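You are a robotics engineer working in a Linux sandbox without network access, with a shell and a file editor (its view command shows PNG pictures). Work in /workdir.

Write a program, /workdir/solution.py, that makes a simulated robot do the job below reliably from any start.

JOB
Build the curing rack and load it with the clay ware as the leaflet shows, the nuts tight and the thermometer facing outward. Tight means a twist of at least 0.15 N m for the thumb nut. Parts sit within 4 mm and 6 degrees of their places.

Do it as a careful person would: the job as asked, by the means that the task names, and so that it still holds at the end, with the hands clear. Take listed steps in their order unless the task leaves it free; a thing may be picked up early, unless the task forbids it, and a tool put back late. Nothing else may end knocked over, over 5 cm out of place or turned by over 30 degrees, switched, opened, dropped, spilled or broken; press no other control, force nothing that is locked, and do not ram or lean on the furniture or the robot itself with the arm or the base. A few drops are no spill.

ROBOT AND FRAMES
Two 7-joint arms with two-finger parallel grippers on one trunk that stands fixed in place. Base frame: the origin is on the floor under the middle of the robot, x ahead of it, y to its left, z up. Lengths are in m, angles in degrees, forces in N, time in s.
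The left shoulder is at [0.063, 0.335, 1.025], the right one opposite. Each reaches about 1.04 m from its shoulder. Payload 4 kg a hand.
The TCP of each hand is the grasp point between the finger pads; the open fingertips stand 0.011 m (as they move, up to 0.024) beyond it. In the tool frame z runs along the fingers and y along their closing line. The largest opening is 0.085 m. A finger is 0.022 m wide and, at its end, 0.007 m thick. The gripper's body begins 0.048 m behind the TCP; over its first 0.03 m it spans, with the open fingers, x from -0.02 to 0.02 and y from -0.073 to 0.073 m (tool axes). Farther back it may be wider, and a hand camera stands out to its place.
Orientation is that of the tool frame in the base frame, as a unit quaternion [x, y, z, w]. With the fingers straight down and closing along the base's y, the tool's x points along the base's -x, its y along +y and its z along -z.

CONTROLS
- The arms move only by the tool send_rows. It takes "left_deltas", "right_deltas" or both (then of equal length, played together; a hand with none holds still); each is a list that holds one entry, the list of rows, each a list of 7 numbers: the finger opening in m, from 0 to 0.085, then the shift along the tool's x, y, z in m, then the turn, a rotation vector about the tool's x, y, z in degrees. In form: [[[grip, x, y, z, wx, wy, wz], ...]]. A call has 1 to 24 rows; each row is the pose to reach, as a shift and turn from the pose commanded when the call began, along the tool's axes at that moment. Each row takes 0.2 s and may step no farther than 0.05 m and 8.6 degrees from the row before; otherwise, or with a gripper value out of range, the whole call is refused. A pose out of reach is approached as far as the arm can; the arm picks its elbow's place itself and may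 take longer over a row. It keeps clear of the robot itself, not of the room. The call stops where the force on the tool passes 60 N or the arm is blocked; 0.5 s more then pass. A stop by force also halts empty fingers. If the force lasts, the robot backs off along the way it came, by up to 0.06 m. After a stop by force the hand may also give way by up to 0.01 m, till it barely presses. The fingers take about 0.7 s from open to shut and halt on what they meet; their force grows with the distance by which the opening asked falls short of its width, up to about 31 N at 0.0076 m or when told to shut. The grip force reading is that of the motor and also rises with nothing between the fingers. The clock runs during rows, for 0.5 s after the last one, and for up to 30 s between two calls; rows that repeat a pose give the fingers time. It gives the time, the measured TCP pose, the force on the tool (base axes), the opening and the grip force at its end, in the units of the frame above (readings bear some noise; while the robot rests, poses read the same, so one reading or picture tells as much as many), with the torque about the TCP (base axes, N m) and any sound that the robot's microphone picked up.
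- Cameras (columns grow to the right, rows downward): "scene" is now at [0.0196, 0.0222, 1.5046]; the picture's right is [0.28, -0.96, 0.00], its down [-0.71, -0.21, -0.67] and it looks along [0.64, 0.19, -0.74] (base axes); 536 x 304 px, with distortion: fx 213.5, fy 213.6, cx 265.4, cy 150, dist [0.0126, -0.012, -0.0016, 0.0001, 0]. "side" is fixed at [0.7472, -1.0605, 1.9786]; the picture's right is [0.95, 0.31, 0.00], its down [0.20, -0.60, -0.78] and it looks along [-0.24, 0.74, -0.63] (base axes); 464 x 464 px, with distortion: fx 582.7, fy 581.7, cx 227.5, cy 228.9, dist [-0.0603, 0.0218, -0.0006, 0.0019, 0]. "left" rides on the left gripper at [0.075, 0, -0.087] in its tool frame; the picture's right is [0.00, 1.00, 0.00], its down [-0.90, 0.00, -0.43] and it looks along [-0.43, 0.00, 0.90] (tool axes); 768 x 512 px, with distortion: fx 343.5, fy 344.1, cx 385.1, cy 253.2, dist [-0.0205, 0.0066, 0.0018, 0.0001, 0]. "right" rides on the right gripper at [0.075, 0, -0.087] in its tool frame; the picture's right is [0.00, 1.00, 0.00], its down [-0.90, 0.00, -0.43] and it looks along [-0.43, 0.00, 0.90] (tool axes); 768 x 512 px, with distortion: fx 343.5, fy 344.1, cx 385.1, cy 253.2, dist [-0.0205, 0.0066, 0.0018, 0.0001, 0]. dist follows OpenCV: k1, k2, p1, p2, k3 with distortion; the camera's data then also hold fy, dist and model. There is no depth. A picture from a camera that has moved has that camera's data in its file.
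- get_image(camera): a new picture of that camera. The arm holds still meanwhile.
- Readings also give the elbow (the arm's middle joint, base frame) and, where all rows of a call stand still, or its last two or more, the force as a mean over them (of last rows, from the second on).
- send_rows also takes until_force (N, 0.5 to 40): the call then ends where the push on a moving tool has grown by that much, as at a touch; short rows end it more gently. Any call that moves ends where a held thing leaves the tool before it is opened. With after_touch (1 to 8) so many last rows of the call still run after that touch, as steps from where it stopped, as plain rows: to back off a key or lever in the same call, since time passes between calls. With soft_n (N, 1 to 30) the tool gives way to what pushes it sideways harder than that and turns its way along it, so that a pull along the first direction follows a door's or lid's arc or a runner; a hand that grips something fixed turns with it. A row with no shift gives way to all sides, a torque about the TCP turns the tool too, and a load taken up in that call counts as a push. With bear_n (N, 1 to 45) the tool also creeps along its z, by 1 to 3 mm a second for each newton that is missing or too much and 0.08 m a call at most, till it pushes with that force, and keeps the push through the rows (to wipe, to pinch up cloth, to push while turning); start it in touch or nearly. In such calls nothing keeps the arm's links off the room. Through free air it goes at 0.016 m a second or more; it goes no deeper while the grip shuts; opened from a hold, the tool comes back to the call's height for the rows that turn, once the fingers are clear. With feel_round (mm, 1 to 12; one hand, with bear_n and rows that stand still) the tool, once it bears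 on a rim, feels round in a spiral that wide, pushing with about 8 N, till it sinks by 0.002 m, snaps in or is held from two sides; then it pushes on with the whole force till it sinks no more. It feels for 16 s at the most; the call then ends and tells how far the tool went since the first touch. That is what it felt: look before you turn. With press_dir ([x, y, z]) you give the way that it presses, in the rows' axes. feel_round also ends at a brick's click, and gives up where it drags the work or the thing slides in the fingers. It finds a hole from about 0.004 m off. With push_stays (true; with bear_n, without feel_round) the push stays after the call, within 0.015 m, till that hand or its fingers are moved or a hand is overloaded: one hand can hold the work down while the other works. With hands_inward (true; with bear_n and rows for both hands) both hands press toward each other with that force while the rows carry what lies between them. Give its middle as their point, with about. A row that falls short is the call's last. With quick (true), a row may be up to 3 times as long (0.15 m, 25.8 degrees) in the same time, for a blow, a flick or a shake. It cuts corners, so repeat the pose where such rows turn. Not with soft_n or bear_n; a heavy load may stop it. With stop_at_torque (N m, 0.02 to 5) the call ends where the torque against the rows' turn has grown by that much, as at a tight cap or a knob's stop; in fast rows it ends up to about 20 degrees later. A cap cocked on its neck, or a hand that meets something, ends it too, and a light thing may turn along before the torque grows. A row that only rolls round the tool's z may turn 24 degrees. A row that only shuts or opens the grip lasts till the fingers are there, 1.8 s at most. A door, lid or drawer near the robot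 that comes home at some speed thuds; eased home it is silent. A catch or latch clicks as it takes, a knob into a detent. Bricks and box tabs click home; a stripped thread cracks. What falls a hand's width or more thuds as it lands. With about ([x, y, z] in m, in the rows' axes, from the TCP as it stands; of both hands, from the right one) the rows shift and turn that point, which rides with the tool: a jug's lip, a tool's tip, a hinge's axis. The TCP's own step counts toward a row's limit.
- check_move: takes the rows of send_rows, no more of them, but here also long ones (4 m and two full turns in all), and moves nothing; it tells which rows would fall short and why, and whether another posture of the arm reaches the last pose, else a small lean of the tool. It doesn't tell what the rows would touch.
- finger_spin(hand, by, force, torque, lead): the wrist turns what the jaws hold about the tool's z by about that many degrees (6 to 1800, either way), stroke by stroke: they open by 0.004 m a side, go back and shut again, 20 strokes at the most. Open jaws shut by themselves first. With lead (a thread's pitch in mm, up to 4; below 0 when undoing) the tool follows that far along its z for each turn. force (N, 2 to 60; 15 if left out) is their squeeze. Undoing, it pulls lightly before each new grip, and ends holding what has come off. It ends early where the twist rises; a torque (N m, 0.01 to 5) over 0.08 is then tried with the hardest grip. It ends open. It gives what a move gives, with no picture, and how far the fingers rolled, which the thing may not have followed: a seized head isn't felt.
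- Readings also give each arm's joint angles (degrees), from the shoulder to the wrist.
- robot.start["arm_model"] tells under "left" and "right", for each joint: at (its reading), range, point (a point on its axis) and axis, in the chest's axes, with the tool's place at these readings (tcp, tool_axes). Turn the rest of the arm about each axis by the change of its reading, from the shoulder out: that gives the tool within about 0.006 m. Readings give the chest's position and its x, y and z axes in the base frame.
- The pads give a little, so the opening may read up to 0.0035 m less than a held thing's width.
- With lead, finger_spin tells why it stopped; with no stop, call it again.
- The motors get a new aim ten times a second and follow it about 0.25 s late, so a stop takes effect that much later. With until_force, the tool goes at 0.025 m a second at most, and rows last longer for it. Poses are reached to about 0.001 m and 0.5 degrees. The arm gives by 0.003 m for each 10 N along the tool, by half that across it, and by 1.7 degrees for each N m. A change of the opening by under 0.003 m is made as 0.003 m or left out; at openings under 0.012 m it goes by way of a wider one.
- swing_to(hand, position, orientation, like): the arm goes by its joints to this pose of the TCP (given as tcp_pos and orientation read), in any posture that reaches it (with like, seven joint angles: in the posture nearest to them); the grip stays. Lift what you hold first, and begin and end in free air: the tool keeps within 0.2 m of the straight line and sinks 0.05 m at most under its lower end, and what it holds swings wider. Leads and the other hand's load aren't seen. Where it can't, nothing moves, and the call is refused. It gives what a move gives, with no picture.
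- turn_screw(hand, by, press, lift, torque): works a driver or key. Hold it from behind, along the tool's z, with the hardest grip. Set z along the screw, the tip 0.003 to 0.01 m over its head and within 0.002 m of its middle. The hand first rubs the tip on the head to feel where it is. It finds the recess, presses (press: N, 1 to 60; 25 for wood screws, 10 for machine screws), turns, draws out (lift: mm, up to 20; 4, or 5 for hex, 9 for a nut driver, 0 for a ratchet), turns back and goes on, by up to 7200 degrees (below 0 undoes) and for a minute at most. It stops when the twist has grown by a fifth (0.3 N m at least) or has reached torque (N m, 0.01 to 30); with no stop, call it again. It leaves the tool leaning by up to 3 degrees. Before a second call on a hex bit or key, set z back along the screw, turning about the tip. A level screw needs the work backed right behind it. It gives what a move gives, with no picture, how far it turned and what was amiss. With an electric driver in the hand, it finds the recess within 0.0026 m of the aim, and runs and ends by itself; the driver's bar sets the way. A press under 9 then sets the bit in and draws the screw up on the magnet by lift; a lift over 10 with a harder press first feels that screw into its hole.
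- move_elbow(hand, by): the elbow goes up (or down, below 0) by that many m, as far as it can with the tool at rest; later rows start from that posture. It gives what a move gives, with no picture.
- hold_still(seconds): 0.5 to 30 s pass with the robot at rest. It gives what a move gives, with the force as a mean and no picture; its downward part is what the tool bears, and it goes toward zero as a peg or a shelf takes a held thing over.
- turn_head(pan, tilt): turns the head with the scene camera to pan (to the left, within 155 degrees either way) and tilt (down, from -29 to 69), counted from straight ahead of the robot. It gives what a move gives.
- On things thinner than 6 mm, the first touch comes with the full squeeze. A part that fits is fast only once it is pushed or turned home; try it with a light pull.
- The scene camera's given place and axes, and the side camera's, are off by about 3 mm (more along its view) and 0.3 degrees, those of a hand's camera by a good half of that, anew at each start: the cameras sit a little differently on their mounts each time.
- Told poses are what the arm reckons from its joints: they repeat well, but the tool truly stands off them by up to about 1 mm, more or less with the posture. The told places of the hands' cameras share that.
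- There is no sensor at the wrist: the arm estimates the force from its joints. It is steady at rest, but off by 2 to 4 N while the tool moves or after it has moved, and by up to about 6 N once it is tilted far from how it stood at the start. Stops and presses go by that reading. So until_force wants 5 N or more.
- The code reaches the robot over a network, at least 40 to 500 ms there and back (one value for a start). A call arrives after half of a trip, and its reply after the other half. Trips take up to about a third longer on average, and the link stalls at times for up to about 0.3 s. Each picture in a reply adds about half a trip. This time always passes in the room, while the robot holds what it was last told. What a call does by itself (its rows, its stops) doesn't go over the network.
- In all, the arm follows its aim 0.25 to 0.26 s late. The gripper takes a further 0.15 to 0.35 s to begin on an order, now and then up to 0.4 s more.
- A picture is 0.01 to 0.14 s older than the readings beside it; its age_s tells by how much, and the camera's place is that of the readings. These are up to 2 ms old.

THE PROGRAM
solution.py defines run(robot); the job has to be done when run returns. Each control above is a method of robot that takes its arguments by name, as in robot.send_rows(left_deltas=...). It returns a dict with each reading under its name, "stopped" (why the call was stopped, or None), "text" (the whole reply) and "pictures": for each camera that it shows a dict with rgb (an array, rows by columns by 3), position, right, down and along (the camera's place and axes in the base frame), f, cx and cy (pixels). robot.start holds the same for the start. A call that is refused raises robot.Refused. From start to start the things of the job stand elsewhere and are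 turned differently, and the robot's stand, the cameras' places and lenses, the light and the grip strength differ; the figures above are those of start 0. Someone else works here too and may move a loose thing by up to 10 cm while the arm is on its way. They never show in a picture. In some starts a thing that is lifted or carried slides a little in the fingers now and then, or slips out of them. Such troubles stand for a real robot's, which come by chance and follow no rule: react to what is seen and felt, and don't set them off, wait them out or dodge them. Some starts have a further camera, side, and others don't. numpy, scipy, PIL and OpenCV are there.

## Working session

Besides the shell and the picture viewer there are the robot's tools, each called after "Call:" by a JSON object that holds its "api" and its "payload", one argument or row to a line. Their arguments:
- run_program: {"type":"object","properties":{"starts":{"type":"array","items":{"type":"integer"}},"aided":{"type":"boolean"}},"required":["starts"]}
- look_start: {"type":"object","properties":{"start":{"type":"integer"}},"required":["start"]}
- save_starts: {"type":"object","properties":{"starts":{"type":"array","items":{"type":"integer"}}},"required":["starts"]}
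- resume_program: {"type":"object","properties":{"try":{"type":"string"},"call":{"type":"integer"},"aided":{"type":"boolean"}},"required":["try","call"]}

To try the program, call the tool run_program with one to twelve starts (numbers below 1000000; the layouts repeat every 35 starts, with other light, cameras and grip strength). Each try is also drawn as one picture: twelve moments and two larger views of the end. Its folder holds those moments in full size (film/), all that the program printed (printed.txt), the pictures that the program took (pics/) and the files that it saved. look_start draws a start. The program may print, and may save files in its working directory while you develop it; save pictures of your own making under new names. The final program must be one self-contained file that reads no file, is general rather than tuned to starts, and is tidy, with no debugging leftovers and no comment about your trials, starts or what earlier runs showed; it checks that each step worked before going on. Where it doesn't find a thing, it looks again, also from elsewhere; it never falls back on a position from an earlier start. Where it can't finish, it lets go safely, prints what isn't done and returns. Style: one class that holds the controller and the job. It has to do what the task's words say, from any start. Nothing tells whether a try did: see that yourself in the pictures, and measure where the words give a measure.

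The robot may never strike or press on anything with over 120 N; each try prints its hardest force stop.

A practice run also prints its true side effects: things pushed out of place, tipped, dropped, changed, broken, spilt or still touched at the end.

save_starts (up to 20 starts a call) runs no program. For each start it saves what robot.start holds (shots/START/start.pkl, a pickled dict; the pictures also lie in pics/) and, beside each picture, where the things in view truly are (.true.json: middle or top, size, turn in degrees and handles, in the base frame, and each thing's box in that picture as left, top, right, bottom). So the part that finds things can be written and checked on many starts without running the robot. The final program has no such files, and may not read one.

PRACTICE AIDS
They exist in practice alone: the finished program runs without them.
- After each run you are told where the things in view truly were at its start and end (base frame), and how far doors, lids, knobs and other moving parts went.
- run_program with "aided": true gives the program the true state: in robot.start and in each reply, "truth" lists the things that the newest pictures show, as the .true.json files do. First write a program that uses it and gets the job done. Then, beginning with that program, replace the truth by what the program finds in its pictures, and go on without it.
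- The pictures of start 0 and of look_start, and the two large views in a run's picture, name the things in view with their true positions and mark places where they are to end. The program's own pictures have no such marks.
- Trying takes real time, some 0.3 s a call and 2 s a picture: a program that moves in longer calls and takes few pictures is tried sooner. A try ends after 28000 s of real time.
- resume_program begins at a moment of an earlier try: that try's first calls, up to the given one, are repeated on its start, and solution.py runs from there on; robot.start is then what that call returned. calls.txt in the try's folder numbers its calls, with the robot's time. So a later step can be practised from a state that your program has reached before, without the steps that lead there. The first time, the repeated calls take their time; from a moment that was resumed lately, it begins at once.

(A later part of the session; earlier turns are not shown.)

```bash
cd /workdir; cat src/p2.py
```

```text
# ------------------------------------------------------------------- pictures


def make_view(picture, opening=None, mount=np.eye(4)):
    """A picture, undistorted, with its projection; for a hand's camera also the hand at this opening."""
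    told = shift(*picture["position"])
    told[:3, :3] = Rotation.from_matrix(np.array([picture["right"], picture["down"], picture["along"]]).T).as_matrix()
    lens = np.array([[picture["f"], 0, picture["cx"]], [0, picture.get("fy", picture["f"]), picture["cy"]], [0, 0, 1]])
    rgb = np.ascontiguousarray(picture["rgb"][..., :3], np.float32)
    maps = cv2.initUndistortRectifyMap(lens, np.array(picture.get("dist", [0] * 5), float), None, lens,
                                       rgb.shape[1::-1], cv2.CV_32FC1)
    rgb = cv2.GaussianBlur(cv2.remap(rgb, *maps, cv2.INTER_CUBIC, borderMode=cv2.BORDER_REPLICATE), (0, 0), 0.7)
    view = Record(rgb=np.maximum(rgb, 0), lens=lens, projection=lens @ inverse(told @ mount)[:3],
                  eye=(told @ mount)[:3, 3], tool=told @ inverse(CAMERA), maps={})
    view.dx, view.dy = (cv2.Sobel(view.rgb, -1, i, 1 - i, scale=0.125) for i in (1, 0))
    view.hand = [] if opening is None else [thing(hand_kind(round(opening * 1000)), view.tool)]
    view.clear = uncovered(view, view.hand)
    return view


def project(view, points):
    image = points @ view.projection[:, :3].T + view.projection[:, 3]
    return image[..., :2] / np.maximum(image[..., 2:], 0.005)


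def sample(image, pixels):
    """Values of an image at a two-dimensional array of pixels; zero outside it."""
    return cv2.remap(image, np.clip(pixels, -9, 9999).astype(np.float32), None, cv2.INTER_LINEAR)


def uncovered(view, parts):
    """The mask of the pixels that none of the parts covers."""
    mask = np.zeros(view.rgb.shape[:2], np.uint8)
    mask[4:-4, 4:-4] = 1
    for part in parts:
        for piece in part.kind.solids:
            outline = cv2.convexHull(project(view, carry(part.pose, piece.points)).clip(-9999, 9999).astype(np.int32))
            cv2.fillConvexPoly(mask, outline, 0)
            cv2.polylines(mask, [outline], True, 0, 9)
    return mask


def camera_mount(views):
    """How a hand's camera sits off its told place, from the edges of the open fingers."""
    edges = np.vstack([np.c_[np.linspace(a, b, 49)[np.linspace(1, 47, n).round().astype(int)],
                             np.tile(np.subtract(b, a), (n, 1))] for a, b, n in FINGER_EDGES]) / 1000
    edges = np.vstack([edges, edges * [1, -1, 1, -1, 1, -1]])
    spread = np.array([0.001, 0.001, 0.002, 0.09, 0.09, 0.09, 0.3])

    def mount(x):
        return shift(*x[:3]) @ turn(*x[3:6])

    def pixels(x, ahead=0.0):
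        image = carry(inverse(CAMERA @ mount(x)), edges[:, :3] + ahead * edges[:, 3:]) @ views[0].lens.T
        return image[:, :2] / image[:, 2:]

    def rises(view, x, steps):
        places = pixels(x)[:, None] + steps[:, None] * normals[:, None]
        return sample(view.dx, places).mean(2) * normals[:, :1] + sample(view.dy, places).mean(2) * normals[:, 1:]

    x, rows = np.zeros(7), np.arange(len(edges))
    normals = (pixels(x, 0.01) - pixels(x))[:, ::-1] * [1, -1]
    normals /= norm(normals)[:, None]
    slopes = np.stack([((pixels(1e-4 * way) - pixels(x)) * normals).sum(1) / 1e-4 for way in np.eye(7)[:3]])
    profiles = np.mean([rises(view, x, np.arange(-40, 40.1, 0.5)).clip(0, 10) for view in views], 0)
    grid = np.array(list(itertools.product(*[np.arange(-r, r + 0.1, 0.4) / 1000 for r in (5, 5, 8)])))
    x[:3] = grid[profiles[rows, (2 * (grid @ slopes + 40)).round().astype(int).clip(0, 160)].sum(1).argmax()]
    for reach in (2.5, 1.5):
        steps, start = np.arange(-reach - 0.5, reach + 0.6, 0.5), pixels(x)
        profiles = np.array([rises(view, x, steps) for view in views])
        best = profiles[..., 1:-1].argmax(2) + 1
        a, b, c = (np.take_along_axis(profiles, best[..., None] + i, 2)[..., 0] for i in (-1, 0, 1))
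        offsets, sure = steps[best] + 0.25 * (a - c) / np.minimum(a - 2 * b + c, -1e-6), (b > 2.5) & (b >= a) & (b >= c)
        x = least_squares(lambda y: np.r_[(((pixels(y) - start) * normals).sum(1) + y[6] - offsets)[sure],
                                          np.tile(0.1 * y / spread, 40 * len(views))],
                          x, loss="cauchy", f_scale=0.4, x_scale=spread).x
    return mount(x)


def hidden(eye, points, part, margin=0.0):
    """Which points the part, grown by the margin, hides from the eye."""
    def nearby(body):
        along = np.clip(((body.middle - local) * sight).sum(1) / (sight * sight).sum(1), 0, 1)
        return np.flatnonzero(norm(local + along[:, None] * sight - body.middle) < body.radius + abs(margin))

    back = inverse(part.pose)
    local = carry(back, points)
    sight = carry(back, eye) - local
    near, found = nearby(part.kind), np.zeros(len(points), bool)
    if len(near):
        normals, offsets = part.kind.planes[:, :3].T, part.kind.planes[:, 3] - margin
        rate = sight[near] @ normals + 1e-12
        cross = -(local[near] @ normals + offsets) / rate
        enter = np.maximum.reduceat(np.where(rate < 0, cross, 0), part.kind.first_planes, 1).clip(0)
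        found[near] = (enter < np.minimum.reduceat(np.where(rate > 0, cross, 1), part.kind.first_planes, 1)).any(1)
    return found


def silhouette(view, points, count):
    """Evenly spaced points of the outline of a convex cloud, each with the outline's direction."""
    pixels = project(view, points).astype(np.float32)
    order = cv2.convexHull(pixels, returnPoints=False)[:, 0]
    order = np.r_[order, order[0]]
    length = np.r_[0, np.cumsum(norm(np.diff(pixels[order], axis=0)))]
    count = int(np.clip(min(length[-1] / 4, norm(np.diff(points[order], axis=0)).sum() / 0.0025), 8, count))
    steps = ((np.arange(count) + 0.5) * length[-1] / count + [[0], [-1.5], [1.5]]) % (length[-1] + 1e-6)
    here, before, after = np.stack([np.interp(steps, length, points[order, i]) for i in range(3)], 2)
    return np.hstack([here, (after - before) / (norm(after - before)[:, None] + 1e-12)])


def visible_edges(view, parts, others=None):
    """Points on the parts' edges that the camera sees, and the edges' normals in the picture.

    With others given, what these, the hand and the picture's border hide is left out as well."""
    edges = []
    for part in parts:
        edges.append(np.hstack([carry(part.pose, part.kind.edges[:, :3]), part.kind.edges[:, 3:] @ part.pose[:3, :3].T]))
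        edges += [silhouette(view, carry(part.pose, piece.skin), 64) for piece in part.kind.solids if piece.skin is not None]
    edges = np.vstack(edges)
    points = edges[:, :3]
    pixels = project(view, points)
    along = project(view, points + 1e-4 * edges[:, 3:]) - pixels
    seen = norm(along) > 0.02 * 1e-4 * view.lens[0, 0] / norm(points - view.eye)
    blockers = [(part, -0.0005) for part in parts]
    if others is not None:
        seen &= ((pixels > 5) & (pixels < np.array(view.rgb.shape[1::-1]) - 6)).all(1)
        blockers += [(part, 0.001) for part in view.hand + others]
    for part, margin in blockers:
        if seen.any():
            seen[seen] = ~hidden(view.eye, points[seen], part, margin)
    along = along[seen] / norm(along[seen])[:, None]
    return points[seen], np.c_[along[:, 1], -along[:, 0]]


def nearest_edges(view, points, normals, reach):
    """For each point, how many pixels along its normal the best picture edge lies, and its strength."""
    steps = np.arange(-reach - 0.5, reach + 0.6, 0.5)
    pixels = project(view, points)[:, None] + steps[:, None] * normals[:, None]
    dx, dy = sample(view.dx, pixels), sample(view.dy, pixels)
    nx, ny = normals[:, 0, None, None], normals[:, 1, None, None]
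    across, aside = norm(dx * nx + dy * ny), norm(dy * nx - dx * ny)
    inner = across[:, 1:-1]
    peak = (inner >= across[:, 2:]) & (inner > across[:, :-2]) & (aside[:, 1:-1] < 0.6 * inner)
    merit = peak * np.sqrt(inner) * np.exp(-(steps[1:-1] / reach) ** 2)
    rows, best = np.arange(len(points)), merit.argmax(1) + 1
    a, b, c = (across[rows, best + i] for i in (-1, 0, 1))
    return steps[best] + 0.25 * (a - c) / np.minimum(a - 2 * b + c, -1e-6), b * peak.any(1)


def fit(views, parts, others, freedom, reaches=(5, 3, 2, 2), pivot=None, focus=1.0, start=np.eye(4)):
    """Moves the parts as one body onto the pictures' edges, beginning with the motion start.

    freedom is the likely size of the shift along and the turn about each axis of the pivot; edges farther from
    it than focus count less. Returns the motion, its quality (0 to about 2) and the share of edges in view."""
    def equations(view, reach):
        points, normals = visible_edges(view, moved(parts, motion), others)
        if len(points) < 8:
            return np.zeros((0, 8))
        offsets, strength = nearest_edges(view, points, normals, reach)
        pixels, arms = project(view, points), points - centre
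        ways = [pivot[:3, i] for i in range(3)] + [np.cross(pivot[:3, i], arms) for i in range(3)]
        slopes = np.stack([((project(view, points + 1e-5 * way) - pixels) * normals).sum(1) for way in ways], 1)
        return np.c_[slopes * scale / 1e-5, offsets, np.minimum(strength / 8, 1) / (1 + (norm(arms) / focus) ** 2)]

    def rating(view):
        group = moved(parts, motion)
        points, normals = visible_edges(view, group, others)
        if len(points) < 8:
            return 0.0, 0.0
        offsets, strength = nearest_edges(view, points, normals, 2)
        match = np.mean(np.minimum(strength / 4, 1) * (abs(offsets) < 1.2))
        likeness = scan(view, group[0], points, normals, np.zeros((1, 3)), 1.5)[0]
        return match + likeness, len(points) / max(len(visible_edges(view, group)[0]), 1)

    pivot = shift(*carry(start, middle_of(parts[0]))[0]) if pivot is None else pivot
    scale = np.r_[freedom[:3], np.radians(freedom[3:])]
    total, motion = np.zeros(6), start
    for reach in reaches:
        centre = carry(motion @ inverse(start), pivot[:3, 3])
        rows = np.vstack([equations(view, reach) for view in views])
        if not len(rows):
            break
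        slopes, offsets, trust, step = rows[:, :6], rows[:, 6], rows[:, 7], np.zeros(6)
        for spread in (reach, reach / 2, reach / 4, reach / 4):
            weights = trust / (1 + ((offsets - slopes @ step) / spread) ** 2)
            step = np.linalg.solve(slopes.T @ (slopes * weights[:, None]) + np.eye(6), slopes.T @ (weights * offsets) - total)
        total += step
        motion = pivot @ shift(*(total * scale)[:3]) @ turn(*np.degrees(total * scale)[3:]) @ inverse(pivot) @ start
    quality, share = np.mean([rating(view) for view in views], 0)
    return Record(motion=motion, quality=quality, share=share)


def best_of(results):
    return max(results, key=lambda result: result.quality)


def direction_map(view, blur):
    """Edge directions as doubled angles, so that texture averages out; and where the view is clear."""
    if blur not in view.maps:
        xx, yy, xy = ((a * b) @ np.ones(3, np.float32) for a, b in
                      ((view.dx, view.dx), (view.dy, view.dy), (view.dx, view.dy)))
        weight = view.clear / (xx + yy + 30)
        layers = cv2.merge([(xx - yy) * weight, 2 * xy * weight, view.clear.astype(np.float32)])
        view.maps[blur] = cv2.GaussianBlur(layers, (0, 0), blur)
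    return view.maps[blur]


def tint_map(view, tint):
    """How well each pixel has the tint (0 to 1) against the picture's usual colour; and where the view is clear."""
    if tint not in view.maps:
        logs = np.log(view.rgb + 6)
        red, green, blue = cv2.split(logs - np.median(logs[::4, ::4][view.clear[::4, ::4] > 0], axis=0).astype(np.float32))
        value = {"dark": (-0.5 - green) / 0.5,
                 "blue": (blue - red - 0.45) / 0.3,
                 "brass": (green - blue - 0.3) / 0.3,
                 "steel": np.minimum((blue - red + 0.15) / 0.4, (green + 0.8) / 0.3)}[tint]
        view.maps[tint] = cv2.merge([np.clip(value, 0, 1) * view.clear, view.clear.astype(np.float32)])
    return view.maps[tint]


def scan(view, part, points, normals, offsets, blur):
    """How well the picture shows these edges, and the part's tint within its outline, at each of the offsets."""
    moves = (view.projection[:, :3] @ offsets.T).astype(np.float32)[:, None]

    def values(image, places):
        u, v, w = (view.projection[:, :3] @ places.T + view.projection[:, 3:]).astype(np.float32)[..., None] + moves
        w = 1 / np.maximum(w, 0.02)
        return cv2.remap(image, u * w, v * w, cv2.INTER_LINEAR)

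    found, (nx, ny) = values(direction_map(view, blur), points), normals.T.astype(np.float32)
    score = (nx * nx - ny * ny) @ found[..., 0] + 2 * nx * ny @ found[..., 1]
    score /= np.maximum(found[..., 2].sum(0), 0.6 * len(points))
    for piece in part.kind.solids:
        if piece.tint:
            middle = carry(part.pose, piece.middle)
            spokes = silhouette(view, carry(part.pose, piece.points), 12)[:, :3] - middle
            for weight, length in ((0.6, 0.7), (-0.6, 1.15 + 0.004 / norm(spokes)[:, None])):
                tinted, clear = values(tint_map(view, piece.tint), middle + length * spokes).sum(0).T
                score += weight * tinted / np.maximum(clear, 0.4 * len(spokes))
    return score


def sightings(view, parts, guesses, half, count, blur, others=None, mask=None):
    """The most promising motions of the parts within half a square's side of each of the guessed ones.

    What the others hide is left out. With a mask, only places count where the part's middle falls on it."""
    part = parts[0]
    stride = 1.5 * blur * max(view.eye[2] - carry(guesses[0], middle_of(part))[0, 2], 0.08) / view.lens[0, 0]
    steps = np.linspace(-half, half, 1 + 2 * int(np.ceil(half / stride)))
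    offsets = np.stack(np.meshgrid(steps, steps, 0), -1).reshape(-1, 3)
    peaks = []
    for guess in guesses:
        group, scores = moved(parts, guess), np.zeros(len(offsets), np.float32)
        usable = scores == 0 if mask is None else sample(mask, project(view, middle_of(group[0]) + offsets)[None])[0] > 0
        points, normals = visible_edges(view, group, others) if usable.any() else ((), ())
        if len(points):
            few = np.linspace(0, len(points) - 1, min(len(points), 50 if mask is not None else 400)).astype(int)
            scores[usable] = scan(view, group[0], points[few], normals[few], offsets[usable], blur)
            scores *= scores == cv2.dilate(scores.reshape(len(steps), -1), np.ones((5, 5))).ravel()
            peaks += [(scores[i], shift(*offsets[i]) @ guess) for i in np.argsort(-scores)[:3] if scores[i] > 0]
    kept = []
    for _, motion in sorted(peaks, key=lambda peak: -peak[0]):
        points = carry(motion @ part.pose, part.kind.points)
        if all(norm(points - other).max() > 3 * stride for _, other in kept):
            kept.append((motion, points))
            if len(kept) == count:
                break
    return [motion for motion, _ in kept]


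def is_large(part):
    return part.kind.radius > 0.1


def yaw_step(part):
    """How finely the part's turn about the upright has to be searched; zero where it can't be seen."""
    if part.kind.symmetry == ROUND and abs(part.pose[2, 2]) > 0.8:
        return 0.0
    return 4.0 if is_large(part) else 15.0


def locate(view, parts, others, half=0.01, sweep=0.0, start=np.eye(4)):
    """Finds parts that lie within half of where start puts them, turned about the upright by no more than sweep."""
    def search(start, half, step, count, blur, reaches):
        seen = visible_edges(view, moved(parts, start), others)[0]
        pivot = shift(*np.vstack([seen, carry(start, middle_of(parts[0]))]).mean(0))
        guesses = [pivot @ turn(z=i * step) @ inverse(pivot) @ start for i in range(-count, count + 1)]
        results = [fit([view], parts, others, [0.004, 0.004, 0.0007, 0, 0, step], reaches, pivot, start=guess)
                   for guess in [start] + sightings(view, parts, guesses, half, 4, blur, others)]
        return max(results, key=lambda one: one.quality - 0.3 * norm((one.motion @ inverse(start) @ pivot - pivot)[:3, 3]) / half)

    step = yaw_step(parts[0])
    count = int(sweep / step) if step else 0
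    if not is_large(parts[0]):
        return search(start, half, step, count, 1.5, (4, 3, 2))
    return search(search(start, half, step, count, 4.0, (6, 4, 3, 2)).motion, 0.007, 1.0, 3, 1.0, (3, 2, 2))


def find(views, parts, known, number, backdrop=()):
    """Searches the views for like groups of parts, given as one rests at the origin. Returns rated motions.

    Places are left out where known things are seen, except those of the backdrop's kinds."""
    part, large = parts[0], is_large(parts[0])
    period = 360 / part.kind.symmetry if abs(part.pose[2, 2]) > 0.8 else 360
    yaws = np.arange(0, period, yaw_step(part) * (1 if large else 1.5)) if yaw_step(part) else [0]
    half = 0.5 if large else 0.05
    tiles = [(0.5, 0.1)] if large else list(itertools.product(np.arange(0.25, 0.9, 0.1), np.arange(-0.6, 0.8, 0.1)))
    rough = []
    for view in views:
        mask = uncovered(view, view.hand + [other for other in known if all(other.kind is not one for one in backdrop)])
        shown = [tile for tile in tiles if large or mask_meets(view, mask, middle_of(part) + (*tile, 0), half)]
        guesses = [shift(*tile) @ turn(z=yaw) for tile in shown for yaw in yaws]
        for guess in sightings(view, parts, guesses, half, 4 if large else 10, 4.0 if large else 1.5, mask=mask) if shown else []:
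            result = fit([view], parts, known, [0.004, 0.004, 0, 0, 0, yaw_step(part)], (6, 4, 2) if large else (3, 2), start=guess)
            rough.append((result.quality * min(2 * result.share, 1), result.motion))
    rated = []
    for _, guess in apart(rough, part, 0.01)[:2 * number + 3]:
        results = [locate(view, parts, known, 0.008, min(period / 2, 8 if large else 45), guess) for view in views
                   if mask_meets(view, view.clear, carry(guess, middle_of(part))[0], 0)]
        results = [result for result in results if result.share > 0.5]
        if results:
            rated.append((sum(result.quality for result in results) / (len(results) + 0.2), best_of(results).motion))
    return apart(rated, part, part.kind.radius * 0.6)


def find_leaflet(scene, views):
    """The leaflet's stand as the head sees it, measured more closely where a hand's view shows enough of it."""
    leaflet = [thing(LEAFLET, shift(z=COUNTER))]
    guesses = [shift(0.6, 0.1) @ turn(z=yaw) for yaw in range(-20, 21, 4)]
    motion = best_of(locate(scene, leaflet, [], 0.03, 4, guess)
                     for guess in sightings(scene, leaflet, guesses, 0.3, 8, 4.0)).motion
    for view in views:
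        result = fit([view], leaflet, [], [0.008, 0.008, 0, 0, 0, 1.5], (12, 8, 4, 2), start=motion)
        if result.share > 0.2 and result.quality > 1.2:
            motion = result.motion
    return moved(leaflet, motion)


def mask_meets(view, mask, middle, half):
    """Whether some of a level square around the middle falls on the mask."""
    points = middle + np.array(list(itertools.product((-half, 0, half), (-half, 0, half), (0,))))
    return sample(mask, project(view, points)[None]).any()


def apart(rated, part, distance):
    """The rated motions, best first, without those that put the part near a better one."""
    kept = []
    for rating, motion in sorted(rated, key=lambda pair: -pair[0]):
        if all(norm(carry(motion - other, middle_of(part)))[0] > distance for _, other in kept):
            kept.append((rating, motion))
    return kept


def stood_up(part):
    """The part turned upright about its middle."""
    return thing(part.kind, shift(*middle_of(part)) @ turn(z=heading(part.pose)) @ shift(*-part.kind.middle))


def at_rest(views, parts, others, levels):
    """Measures parts that rest near their poses: upright on one of the levels, else aslant or fallen."""
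    part, view, sweep = parts[0], views[-1], yaw_step(parts[0])
    sight, upright = middle_of(part) - view.eye, stood_up(part).pose
    starts = [np.eye(4)] if is_fallen(part) else \
        [shift(*(sight * (level - upright[2, 3]) / sight[2])) @ upright @ inverse(part.pose) for level in levels]
    results = [locate(view, parts, others, 0.012, sweep, start) for start in starts]
    if len(views) > 1:
        results = [fit(views, parts, others, [0.002, 0.002, 0.0007, 0, 0, sweep / 4], start=one.motion) for one in results]
    best = best_of(results)
    if is_fallen(part) or not part.kind.holder:
        free = best_of(fit(views, parts, others, [0.004, 0.004, 0.008, 8, 8, sweep], (6, 5, 4, 3, 2, 2), start=start)
                       for start in (best.motion, np.eye(4)))
        lean = np.radians(angle_between((free.motion @ part.pose)[:3, 2], UP)) * part.kind.radius
        if lean > (0.004 if is_large(part) else 0.007) and free.quality > best.quality + 0.05:
            return free
    return best


def dial_side(view, part):
    """1 if the thermometer's face lies as its pose says, -1 if on the other side, 0 if the view can't tell."""
    def grey(radius):
        return sample(view.rgb, project(view, circle(radius, disc)[:, :3])[None])[0].mean(1)

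    eye = carry(inverse(part.pose @ DIAL), view.eye)[0]
    disc = part.pose @ DIAL @ shift(z=0.007 * np.sign(eye[2]))
    if norm(eye) > 0.3 or abs(eye[2]) < 0.45 * norm(eye) or not sample(view.clear, project(view, disc[None, None, :3, 3])).all():
        return 0
    hub = min(grey(radius).min() for radius in (0.0005, 0.0015, 0.0025)) < 0.85 * np.median(grey(0.007))
    return int(np.sign(eye[2])) * (1 if hub else -1)


def in_hand(view, part):
    """Measures a held part, which may have slid from the pose in which it was taken. Returns the motion."""
    def merit(result):
        return result.quality - min(25 * norm(carry(result.motion - np.eye(4), carry(part.pose, part.kind.points))).max(), 0.3)

    pivot = view.tool @ shift(z=fingertip(part.kind.width) - 0.01)
    firm = fit([view], [part], [], [0.0006, 0.0004, 0.0006, 0.3, 0.7, 0.3], (4, 3, 2, 2), pivot)
    slips = itertools.product((0, 0.003, 0.006, 0.01), (0, -3, 3) if is_large(part) else (0, -4, 4, -9, 9, -15, 15))
    loose = max((fit([view], [part], [], [0.002, 0.0004, 0.002, 0.5, 3, 1], (8, 5, 3, 2, 2), pivot,
                     start=shift(z=-drop) @ pivot @ turn(y=pitch) @ inverse(pivot)) for drop, pitch in slips), key=merit)
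    return (loose if merit(loose) > merit(firm) + 0.16 else firm).motion
```

```bash
cd /workdir; cat src/p3.py
```

```text
# ----------------------------------------------------------------------- arms

SIDES = {"left": 1, "right": -1}
REACH, UPPER_ARM, FOREARM, BEND = 0.722, 0.4208, 0.3143, 112


def wrist_of(hand, tool):
    """The way from the shoulder to the wrist."""
    return tool[:3, 3] - 0.3095 * tool[:3, 2] - (0.06, 0.33 * SIDES[hand], 1.025)


def bearing(vector):
    return np.degrees(np.arctan2(vector[1], vector[0]))


def joint_angles(hand, tool):
    """The arm's joint angles for a tool pose, with the elbow up."""
    wrist, side = wrist_of(hand, tool), SIDES[hand]
    elbow = np.arccos(np.clip((wrist @ wrist - UPPER_ARM ** 2 - FOREARM ** 2) / (2 * UPPER_ARM * FOREARM), -1, 1))
    lean = np.arccos(wrist[2] / norm(wrist)) - np.arctan2(FOREARM * np.sin(elbow), UPPER_ARM + FOREARM * np.cos(elbow))
    rest = (turn(z=bearing(wrist)) @ turn(y=np.degrees(lean + elbow))).T @ tool
    return np.degrees([-side * np.radians(bearing(wrist)), lean, 0, elbow, side * np.arctan2(rest[1, 2], rest[0, 2]),
                       np.arccos(np.clip(rest[2, 2], -1, 1)), side * np.arctan2(-rest[2, 1], rest[2, 0])])


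def strain(hand, tool):
    """How awkward a tool pose is for the arm; infinite where it is out of range."""
    span, tilt = norm(wrist_of(hand, tool)), angle_between(tool[:3, 2], -UP)
    if not 0.36 < span < REACH or tilt > 62:
        return np.inf
    bend, roll = np.abs(joint_angles(hand, tool)[5:])
    if bend > BEND or roll > 160:
        return np.inf
    return (max(span - 0.64, 0) / 0.08) ** 2 + (roll / 160) ** 4 + (tilt / 45) ** 2


def within_reach(hand, tool):
    """The pose, drawn level toward the shoulder as far as the arm's length and the wrist's bend demand."""
    for _ in range(20):
        wrist = wrist_of(hand, tool)
        excess = max(norm(wrist) - REACH - 0.004, 0.0015 * (joint_angles(hand, tool)[5] - BEND - 1.5))
        if excess < 0.0005:
            break
        tool = shift(*(-excess * wrist[:2] / norm(wrist[:2]))) @ tool
    return tool


def tilt_and_yaw(hand, tool):
    """Splits a tool's turn into a tilt and a yaw that is counted within the last joint's range."""
    axis = np.cross(-UP, tool[:3, 2])
    tilt = axis / (norm(axis) + 1e-12) * angle_between(-UP, tool[:3, 2])
    ahead = bearing(wrist_of(hand, tool))
    return np.r_[tilt, ahead + (heading(turn(*-tilt) @ tool @ DOWN) - ahead) % 360]


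def glide(hand, start, goal, stride=0.03):
    """Poses along a straight way on which the last joint stays within its range."""
    a, b = (np.r_[pose[:3, 3], tilt_and_yaw(hand, pose)] for pose in (start, goal))
    count = int(np.ceil(max(norm(b[:3] - a[:3]) / stride, norm(b[3:] - a[3:]) / 6.5, 1)))
    return [shift(*p[:3]) @ turn(*p[3:6]) @ turn(z=p[6]) @ DOWN for p in np.linspace(a, b, count + 1)[1:]]


def gap(a, b):
    """A lower bound of the distance between two parts."""
    def beyond(one, other):
        points = carry(inverse(other.pose) @ one.pose, one.kind.points)
        heights = np.minimum.reduceat(points @ other.kind.planes[:, :3].T + other.kind.planes[:, 3], one.kind.first_points)
        return np.maximum.reduceat(heights, other.kind.first_planes, 1)

    rough = norm(middle_of(a) - middle_of(b)) - a.kind.radius - b.kind.radius
    return rough if rough > 0.02 else np.maximum(beyond(a, b), beyond(b, a).T).min()


def clearance(body, obstacles):
    return min([1.0] + [gap(a, b) for a in body for b in obstacles])


def lowest(part):
    return carry(part.pose, part.kind.points)[:, 2].min()


def hand_body(opening):
    return [thing(hand_kind(round(opening * 1000)), np.eye(4)), thing(WRIST, np.eye(4))]


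def crowding(tool, kind_of, obstacles, least=0.0015):
    """How tight the hand stands among the obstacles around a part of this kind; infinite if it would touch."""
    body = moved(hand_body(kind_of.opening), tool)
    room = min(clearance(body[:1], obstacles), clearance(body[1:], obstacles) - 0.006, lowest(body[1]) - BOARD - 0.02)
    return np.inf if room < least else (max(0.01 - room, 0) / 0.008) ** 2


def blindness(tool, spot, radius, obstacles):
    """How much of the near side of a level circle around the spot the obstacles hide from the hand's camera."""
    eye = (tool @ CAMERA)[:3, 3]
    points = spot + radius * np.array([turn(z=bearing(eye - spot) + angle)[:3, 0] for angle in (-50, 0, 50)])
    return np.any([hidden(eye, points, other) for other in obstacles], 0).mean()


def easiest(hand, tools, kind_of, spot, obstacles):
    """The cost and the index of the best of these tool poses for taking or leaving a part at the spot."""
    strains = [max(strain(hand, tool), strain(hand, shift(z=kind_of.hover) @ tool)) for tool in tools]
    best = (np.inf, 0)
    for i in np.argsort(strains):
        if strains[i] >= best[0]:
            break
        cost = strains[i] + crowding(tools[i], kind_of, obstacles)
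        if cost < best[0]:
            best = min(best, (cost + 1.5 * blindness(tools[i], spot + kind_of.entry * UP + 0.002 * UP, kind_of.width / 2, obstacles), i))
    return best


def grasp_on(part, grip):
    """The tool pose of a grip on the part, raised so that the fingertips clear what the part rests on."""
    tool = part.pose @ grip
    fingers = thing(hand_kind(round(part.kind.width * 1000)), tool)
    floor = part.pose[2, 3] if part.pose[2, 2] > 0.99 else lowest(part)
    return shift(z=max(floor + part.kind.spare - lowest(fingers), 0)) @ tool


def plan_strokes(hand, nut_pose, grip, obstacles):
    """The best clockwise stroke of the hand about an upright nut: its cost, its first yaw and its length."""
    yaws = np.arange(0, -360, -10)
    tools = [nut_pose @ turn(z=yaw) @ grip for yaw in yaws]
    costs = [strain(hand, tool) for tool in tools]
    costs = 2 * [cost if cost == np.inf else cost + crowding(tool, NUT, obstacles) for cost, tool in zip(costs, tools)]
    slanted = angle_between(grip[:3, 2], -UP) > 4
    return min((max(costs[i:i + steps + 1]) + 90 / steps - 5 + 3 * slanted, yaws[i], 10 * steps)
               for i in range(36) for steps in range(9, 19))


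def plan_release(hand, kind_of, grip, goal, obstacles, onto_stud=False):
    """The cost of leaving a part in this grip at the goal, and the best of its like positions there."""
    if onto_stud:
        cost, yaw, _ = plan_strokes(hand, goal @ shift(z=-THREAD), grip, obstacles)
        return cost, turn(z=yaw)
    cost, i = easiest(hand, [goal @ spin @ grip for spin in kind_of.spins], kind_of, goal[:3, 3], obstacles)
    return cost, kind_of.spins[i]


def route(hand, start, goal, body, obstacles):
    """Poses from start to goal: up, across at the lowest height that is clear, and down."""
    def at(pose, height, back):
        return shift(-back, 0, height - pose[2, 3]) @ pose

    floor = max(start[2, 3], goal[2, 3])
    choices = [(height, back) for height in np.arange(floor, max(floor + 0.01, 1.26), 0.015) for back in (0, 0.08, 0.16)]
    best = (-np.inf, [])
    for height, back in sorted(choices, key=lambda choice: choice[0] + choice[1] / 2):
        corners = [start, at(start, height, 0), at(start, height, back), at(goal, height, back), at(goal, height, 0), goal]
        legs = [glide(hand, a, b) for a, b in zip(corners, corners[1:]) if not np.allclose(a, b)]
        path, room = [], 1.0
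        for pose in itertools.chain(*legs):
            path.append(within_reach(hand, pose))
            if min(norm(path[-1][:2, 3] - end[:2, 3]) + norm(rotation_vector(inverse(end) @ pose)) / 100
                   for end in (start, goal)) > 0.004:
                room = min(room, clearance(moved(body, path[-1]), obstacles), 1.0 if norm(wrist_of(hand, pose)) > 0.33 else -1.0)
            if room <= best[0]:
                break
        if room > best[0]:
            best = (room, path)
        if room > 0.012:
            break
    return best[1]


def overlook(x, y, height=1.33):
    """The tool pose whose camera looks straight down from here."""
    return shift(x, y, height) @ turn(z=-90) @ turn(x=180) @ inverse(CAMERA)


def viewpoints(hand, part):
    """Tool poses all around a part, from which the hand's camera sees it closely."""
    middle, distance = middle_of(part), 0.07 + min(part.kind.radius, 0.1)
    outward = bearing(wrist_of(hand, shift(*middle) @ DOWN))
    return [shift(*middle) @ turn(z=outward) @ turn(y=-lean) @ turn(z=yaw) @ shift(z=distance) @ DOWN
            for lean in (0, 20, 40) for yaw in range(0, 360, 20)]


def aloft(hand, tool):
    """The pose raised above everything on the counter."""
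    return within_reach(hand, shift(z=max(1.2 - tool[2, 3], 0)) @ tool)


def parking(hand):
    return shift(0.45, 0.6 * SIDES[hand], 1.2) @ turn(z=180 + 35 * SIDES[hand]) @ DOWN


def place_of(seat):
    return seat.host.pose @ seat.offset
```

```bash
cd /workdir; sed -n 1,340p src/p4.py
```

```text
# ------------------------------------------------------------------------ job

LOOKOUTS = {"left": [(0.42, 0.12), (0.42, 0.46), (0.62, 0.46)], "right": [(0.42, -0.2), (0.6, -0.3)]}
STOCK = [(PAN, 1, "left"), (DECK, 1, "left"), (POT, 3, "right"), (BEAKER, 3, "right"), (NUT, 4, "right"),
         (POST, 4, "left"), (THERMOMETER, 1, "right")]
LIKELY, SURE = 0.75, 0.95  # qualities of a fit: worth a closer look, and seen for certain
TOUCH, PULL = 6.0, 14.0    # N
FIRM, TIGHT = 0.07, 0.15   # N m
LEAD = 0.001 / 360         # how far a nut sinks for each degree


class Job:
    """The controller and the job. A step that fails raises RuntimeError and is tried anew."""

    def __init__(self, robot):
        self.robot, self.state = robot, dict(robot.start)
        self.opening = {hand: 0.085 for hand in SIDES}
        self.mount = {hand: np.eye(4) for hand in SIDES}
        self.things, self.seats, self.load = [], [], None

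    # -------------------------------------------------------------- controller

    def order(self, control, **arguments):
        """Calls a control and keeps its readings. Returns why it stopped, if it did."""
        try:
            reply = getattr(self.robot, control)(**arguments)
        except self.robot.Refused as refusal:
            raise RuntimeError(f"{control} was refused: {refusal}") from refusal
        self.state.update(reply)
        if self.load:
            self.load.part.pose = self.tool(self.load.hand) @ inverse(self.load.grip)
        return reply["stopped"]

    def tool(self, hand):
        pose = shift(*self.state[hand + "_tcp_pos"])
        pose[:3, :3] = Rotation.from_quat(self.state[hand + "_orientation"]).as_matrix()
        return pose

    def is_free(self, hand):
        return not self.load or self.load.hand != hand

    def is_parked(self, hand):
        return norm(self.tool(hand)[:3, 3] - parking(hand)[:3, 3]) < 0.03

    def send(self, hand, rows, **options):
        return self.order("send_rows", **{hand + "_deltas": [np.asarray(rows, float).tolist()]}, **options)

    def follow(self, hand, path, **options):
        """Moves the tool through the poses. Returns why it stopped, if it did."""
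        path = list(path)
        while path:
            back, last, rows = inverse(self.tool(hand)), np.zeros(6), []
            while path and len(rows) < 23 and norm(last[3:]) < 110:
                pose = back @ path[0]
                step = np.r_[pose[:3, 3], rotation_vector(pose)] - last
                excess = max(norm(step[:3]) / 0.045, norm(step[3:]) / 8.4, 1)
                last = last + step / excess
                rows.append([self.opening[hand], *last])
                path = path[1:] if excess == 1 else path
            stopped = self.send(hand, rows + rows[-1:] * (not path), **options)
            if stopped:
                return stopped
        return None

    def rise(self, hand, height, **options):
        start = self.tool(hand)
        return self.follow(hand, glide(hand, start, within_reach(hand, shift(z=height) @ start), 0.012), **options)

    def touch(self, hand, depth):
        """Lowers the tool slowly, by depth at most. Tells whether it met something."""
        steps = np.linspace(0, -depth, int(np.clip(depth / 0.0015, 2, 23)) + 1)[1:]
        return bool(self.follow(hand, [shift(z=z) @ self.tool(hand) for z in steps], until_force=TOUCH))

    def jaws(self, hand, opening):
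        self.opening[hand] = opening
        self.send(hand, [[opening] + [0] * 6] * 2)

    def roll(self, hand, angle, axis, sink=0.0, **options):
        """Turns the hand clockwise about the upright through the axis point. Returns the angle made."""
        start = self.tool(hand)
        if angle_between(start[:3, 2], -UP) < 4:
            steps = np.linspace(0, 1, int(abs(angle) / (15 if options else 23)) + 2)[1:]
            rows = [[self.opening[hand], 0, 0, sink * t, 0, 0, angle * t] for t in steps]
            self.send(hand, rows + rows[-1:], **options)
        else:
            steps = np.linspace(0, 1, int(abs(angle) / 7) + 2)[1:]
            self.follow(hand, [shift(*axis[:2], -sink * t) @ turn(z=-angle * t) @ shift(*-axis[:2]) @ start
                               for t in steps], **options)
        return (np.sign(angle) * -heading(self.tool(hand) @ inverse(start)) + 20) % 360 - 20

    def twist(self, hand, axis):
        """The torque on the tool about the upright through the axis point; only its changes tell anything."""
        lever = self.tool(hand)[:3, 3] - axis
        return self.state[hand + "_ft_torque"][2] + np.cross(lever, self.state[hand + "_ft_force"])[2]

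    def swing(self, hand, goal):
        """Goes by the joints to a pose high above the counter, with the elbow up; where it can't, nothing moves."""
        with suppress(RuntimeError):
            self.order("swing_to", hand=hand, position=goal[:3, 3].tolist(), like=joint_angles(hand, goal).tolist(),
                       orientation=Rotation.from_matrix(goal[:3, :3]).as_quat().tolist())

    def drive(self, hand, goal):
        """Goes to the goal over everything in the way. Tells whether the arm got there."""
        body = hand_body(max(self.state[hand + "_width"], self.opening[hand]))
        if not self.is_free(hand):
            body.append(thing(self.load.part.kind, inverse(self.load.grip)))
        obstacles = self.besides([self.load.part] if self.load else [])
        stopped = self.follow(hand, route(hand, self.tool(hand), goal, body, obstacles))
        self.check_load()
        if stopped:
            raise RuntimeError(f"the {hand} arm was stopped on its way: {stopped}")
        miss = inverse(self.tool(hand)) @ within_reach(hand, goal)
        return norm(miss[:3, 3]) < 0.008 and norm(rotation_vector(miss)) < 3

    def move(self, hand, goal):
        """Brings the tool to the goal. A swing on the way sets the arm's posture right."""
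        far = norm(goal[:2, 3] - self.tool(hand)[:2, 3]) > 0.15 or abs(self.state[hand + "_joint angles"][2]) > 40
        if not (far and self.is_free(hand)) and self.drive(hand, goal):
            return
        self.drive(hand, aloft(hand, self.tool(hand)))
        self.swing(hand, aloft(hand, goal))
        if not self.drive(hand, goal):
            raise RuntimeError(f"the {hand} arm doesn't reach its goal")

    def travel(self, hand, goal):
        """Brings the tool to the goal, with the other arm put aside."""
        for other in SIDES:
            if other != hand and not self.is_parked(other):
                self.move(other, parking(other))
        self.move(hand, goal)

    def holds(self):
        return abs(self.state[self.load.hand + "_width"] - self.load.part.kind.width) < 0.007

    def check_load(self):
        if self.load and not self.holds():
            raise RuntimeError(f"the {self.load.part.kind.name} is not in the fingers as it should be")

    def picture(self, camera):
        return self.robot.get_image(camera=camera)["pictures"][camera]

    def look(self, hand):
        return make_view(self.picture(hand), self.state[hand + "_width"], self.mount[hand])

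    def look_down(self, x, y):
        """A view from high above a place, by the nearest free hand."""
        hand = min(filter(self.is_free, SIDES), key=lambda one: norm(wrist_of(one, overlook(x, y))))
        self.opening[hand] = 0.085
        self.travel(hand, within_reach(hand, overlook(x, y)))
        return self.look(hand)

    def look_at(self, part, suits=lambda way: True):
        """A close view of a part by a free hand, from a direction that suits."""
        options = [(strain(hand, tool) + self.is_parked(hand), hand, tool) for hand in filter(self.is_free, SIDES)
                   for tool in viewpoints(hand, part) if suits((tool @ CAMERA)[:3, 3] - middle_of(part))]
        for cost, hand, tool in sorted(options, key=lambda option: option[0]):
            if cost < np.inf and crowding(tool, POT, self.things, 0.01) < np.inf \
                    and not blindness(tool, middle_of(part), 0, self.besides(self.family(part))):
                self.opening[hand] = 0.085
                self.travel(hand, tool)
                return self.look(hand)
        return None

    # ------------------------------------------------------------ what is where

    def every(self, kind_of):
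        return [part for part in self.things if part.kind is kind_of]

    def besides(self, parts):
        return [other for other in self.things if all(other is not part for part in parts)]

    def family(self, part):
        """The part and all that is joined with it."""
        def root(one):
            return root(one.base) if one.base else one
        return [part] + [other for other in self.besides([part]) if root(other) is root(part)]

    def displace(self, part, motion):
        for member in self.family(part):
            member.pose = motion @ member.pose

    def survey(self):
        """Calibrates the hands' cameras and finds all parts."""
        for hand in SIDES:
            self.swing(hand, parking(hand))
        scene, views = make_view(self.picture("scene")), {}
        for hand, lookouts in LOOKOUTS.items():
            pictures = []
            for x, y in lookouts:
                self.travel(hand, overlook(x, y))
                pictures.append(self.picture(hand))
            self.mount[hand] = camera_mount([make_view(picture) for picture in pictures])
            views[hand] = [make_view(picture, 0.085, self.mount[hand]) for picture in pictures]
        self.things += find_leaflet(scene, views["left"] + views["right"])
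        missing = []
        for kind_of, number, side in STOCK:
            number -= self.collect(views[side], kind_of, number, SURE)
            number -= self.collect(views["left"] + views["right"], kind_of, number, LIKELY) if number else 0
            missing += [thing(kind_of, shift(0.6, 0.35 * SIDES[side])) for _ in range(number)]
        for part in missing:
            self.things.append(part)
            self.seek(part)

    def collect(self, views, kind_of, number, least):
        """Adds up to so many parts of a kind that the views show standing. Returns their number."""
        pose = shift(z=COUNTER if kind_of is PAN else BOARD)
        group = [thing(one, pose) for one in (kind_of, kind_of.holder) if one]
        found = [moved(group, motion) for rating, motion in find(views, group, self.things, number)[:number] if rating > least]
        for parts in found:
            parts[0].base = parts[1] if kind_of.holder else None
            self.things += parts
        return len(found)

    def levels(self, part):
        """The heights on which a part may stand at its place."""
        if part.base:
            return [BOARD]
        hosts = [host for host in self.every(PAN) + self.every(DECK) if not is_large(part)
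                 and (abs(carry(inverse(host.pose), middle_of(part))[0, :2]) < (0.15, 0.0825)).all()]
        levels = [host.pose[2, 3] + (FLOOR if host.kind is PAN else PLATE) for host in hosts] or [COUNTER, BOARD]
        return levels + [part.pose[2, 3]] * int(min(abs(part.pose[2, 3] - level) for level in levels) > 0.008)

    def examine(self, views, part):
        """Measures a part that rests about where it is known to be. Tells whether it is there."""
        group = self.family(part)
        result = at_rest(views, group, self.besides(group), self.levels(part))
        if result.quality < SURE or result.share < 0.25:
            return False
        self.displace(part, result.motion)
        if part.kind is THERMOMETER and dial_side(views[-1], part) < 0:
            part.pose = part.pose @ turn(z=180)
        return True

    def inspect(self, part, views=()):
        """Examines a part closely from two directions, of which one may be given. Tells whether it is there."""
        views = list(views) or [self.look_at(part)]
        if views[0] is None or not self.examine(views, part):
            return False
        second = self.look_at(part, lambda way: angle_between(way, views[0].eye - middle_of(part)) > 28)
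        return second is None or self.examine(views + [second], part)

    def seek(self, part):
        """Searches for a part from above, first around where it was, and makes sure of it from close by."""
        if part.kind is not PAN:
            part.base = None
        last, ruled_out = part.pose, []
        spots = sorted(itertools.product((0.35, 0.6), (-0.45, -0.2, 0.05, 0.3, 0.55)),
                       key=lambda spot: norm(np.add(spot, (0.1, 0)) - last[:2, 3]))
        for spot in [(max(last[0, 3] - 0.12, 0.3), last[1, 3])] + spots:
            self.displace(part, shift(*last[:2, 3]) @ inverse(part.pose))
            for pose in self.candidates(self.look_down(*spot), part, ruled_out)[:3]:
                self.displace(part, pose @ inverse(part.pose))
                if self.inspect(part):
                    return
                ruled_out.append(pose)
        self.displace(part, shift(*last[:2, 3]) @ inverse(part.pose))
        raise RuntimeError(f"the {part.kind.name} can't be found")

    def candidates(self, view, part, ruled_out):
        """The poses in which a view from above may show a lost part, the likeliest first."""
        group, rated = self.family(part), []
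        floors = [COUNTER if part.kind is PAN else BOARD] + [deck.pose[2, 3] + PLATE for deck in self.every(DECK)
                                                             if deck.base and not is_large(part)]
        for floor, stance in itertools.product(floors, [np.eye(4)] + part.kind.lying):
            stance = shift(z=floor) @ stance
            rated += [(rating, motion @ stance) for rating, motion in
                      find([view], moved(group, stance @ inverse(part.pose)), self.besides(group), 1, (PAN, DECK))]
        return [pose for rating, pose in sorted(rated, key=lambda pair: -pair[0]) if rating > LIKELY and all(
            norm(pose[:3, 3] - other[:3, 3]) > 0.012 or pose[:3, 2] @ other[:3, 2] < 0.8 for other in ruled_out)]

    def level_of(self, seat):
        """The height of a seat as the rack's build gives it, which is surer than a picture's."""
        return place_of(seat)[2, 3] + COUNTER - self.every(PAN)[0].pose[2, 3]

    def measure_seat(self, view, seat):
        """Measures the rack around a seat. Tells whether it is there."""
        self.displace(seat.host, shift(z=self.level_of(seat) - place_of(seat)[2, 3]))
        guides = [seat.host] + (self.every(POST) if seat.kind is DECK else [])
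        result = locate(view, guides, self.besides(guides), 0.012, 4)
        if result.quality < SURE:
            return False
        self.displace(seat.host, result.motion)
        close = fit([view], guides, self.besides(guides), [0.002, 0.002, 0.0005, 0, 0, 0.5], (2, 2),
                    shift(*place_of(seat)[:3, 3]), 1.0 if seat.kind is DECK else 0.05)
        self.displace(seat.host, close.motion)
        return True

    def measure_load(self, view):
        """Measures how the held part sits in the fingers."""
        load = self.load
        load.part.pose = view.tool @ inverse(load.first_grip)
        load.part.pose = in_hand(view, load.part) @ load.part.pose
        load.grip = inverse(load.part.pose) @ view.tool

    def read_dial(self, part):
        """Looks at one of the thermometer's flat sides, to learn which is the face."""
        view = self.look_at(part, lambda way: abs(way @ part.pose[:3, 1]) > 0.55 * norm(way))
        if view is None or not self.examine([view], part):
            self.seek(part)
            raise RuntimeError("the thermometer was not where it was expected")

    # ----------------------------------------------------------------- planning

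    def plan(self, part, goal, onto_stud=False):
        """The easiest way for one hand to take the part and leave it at the goal."""
        kind_of, obstacles = part.kind, self.besides([part])
        best = Record(cost=np.inf)
        for hand, grip in itertools.product(SIDES, kind_of.grips):
            grasps = [grasp_on(part, spin @ grip) for spin in kind_of.spins]
            cost, i = easiest(hand, grasps, kind_of, part.pose[:3, 3], obstacles)
            if cost < best.cost:
                more, spin = plan_release(hand, kind_of, inverse(part.pose) @ grasps[i], goal, obstacles, onto_stud)
                if cost + more < best.cost:
                    best = Record(cost=cost + more, hand=hand, grip=kind_of.spins[i] @ grip, spin=spin)
        return best

    def free_spots(self, part):
        """Places on the counter in front of the robot where the part can be set down for a while, the best first."""
        spots = [shift(x, y, COUNTER) for x in (0.33, 0.28) for y in (0, -0.08, 0.08, -0.16, 0.16)]
        return sorted(spots, key=lambda spot: -min(0.04, *(gap(thing(POT, spot), other) for other in self.besides([part]))))

    def next_move(self, seat):
        """The part to take next for a seat, how, and the pose in which to leave it if it can't get there in one go."""
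        goal, onto_stud = place_of(seat), seat.kind is NUT
        loose = [part for part in self.every(seat.kind) if all(part is not other.part for other in self.seats)]
        part = min(loose, key=lambda one: min(10 * norm(one.pose[:2, 3] - goal[:2, 3]), one.pose[0, 3]))
        plan, stop = self.plan(part, goal, onto_stud), None
        if plan.cost > 4 and not is_large(part):
            cost, here, stances = plan.cost, part.pose, [np.eye(4)]
            if is_fallen(part):
                stances += [turn(z=yaw) @ shift(-part.kind.middle[2] * pose[0, 2], -part.kind.middle[2] * pose[1, 2]) @ pose
                            for pose in part.kind.lying for yaw in range(0, 360, 90)]
            for stance in stances:
                first = self.plan(part, self.free_spots(part)[0] @ stance)
                if first.cost + 1 < cost:
                    part.pose = self.free_spots(part)[0] @ stance
                    total = first.cost + self.plan(part, goal, onto_stud).cost + 1
                    if total < cost:
                        cost, plan, stop = total, first, part.pose
                    part.pose = here
```

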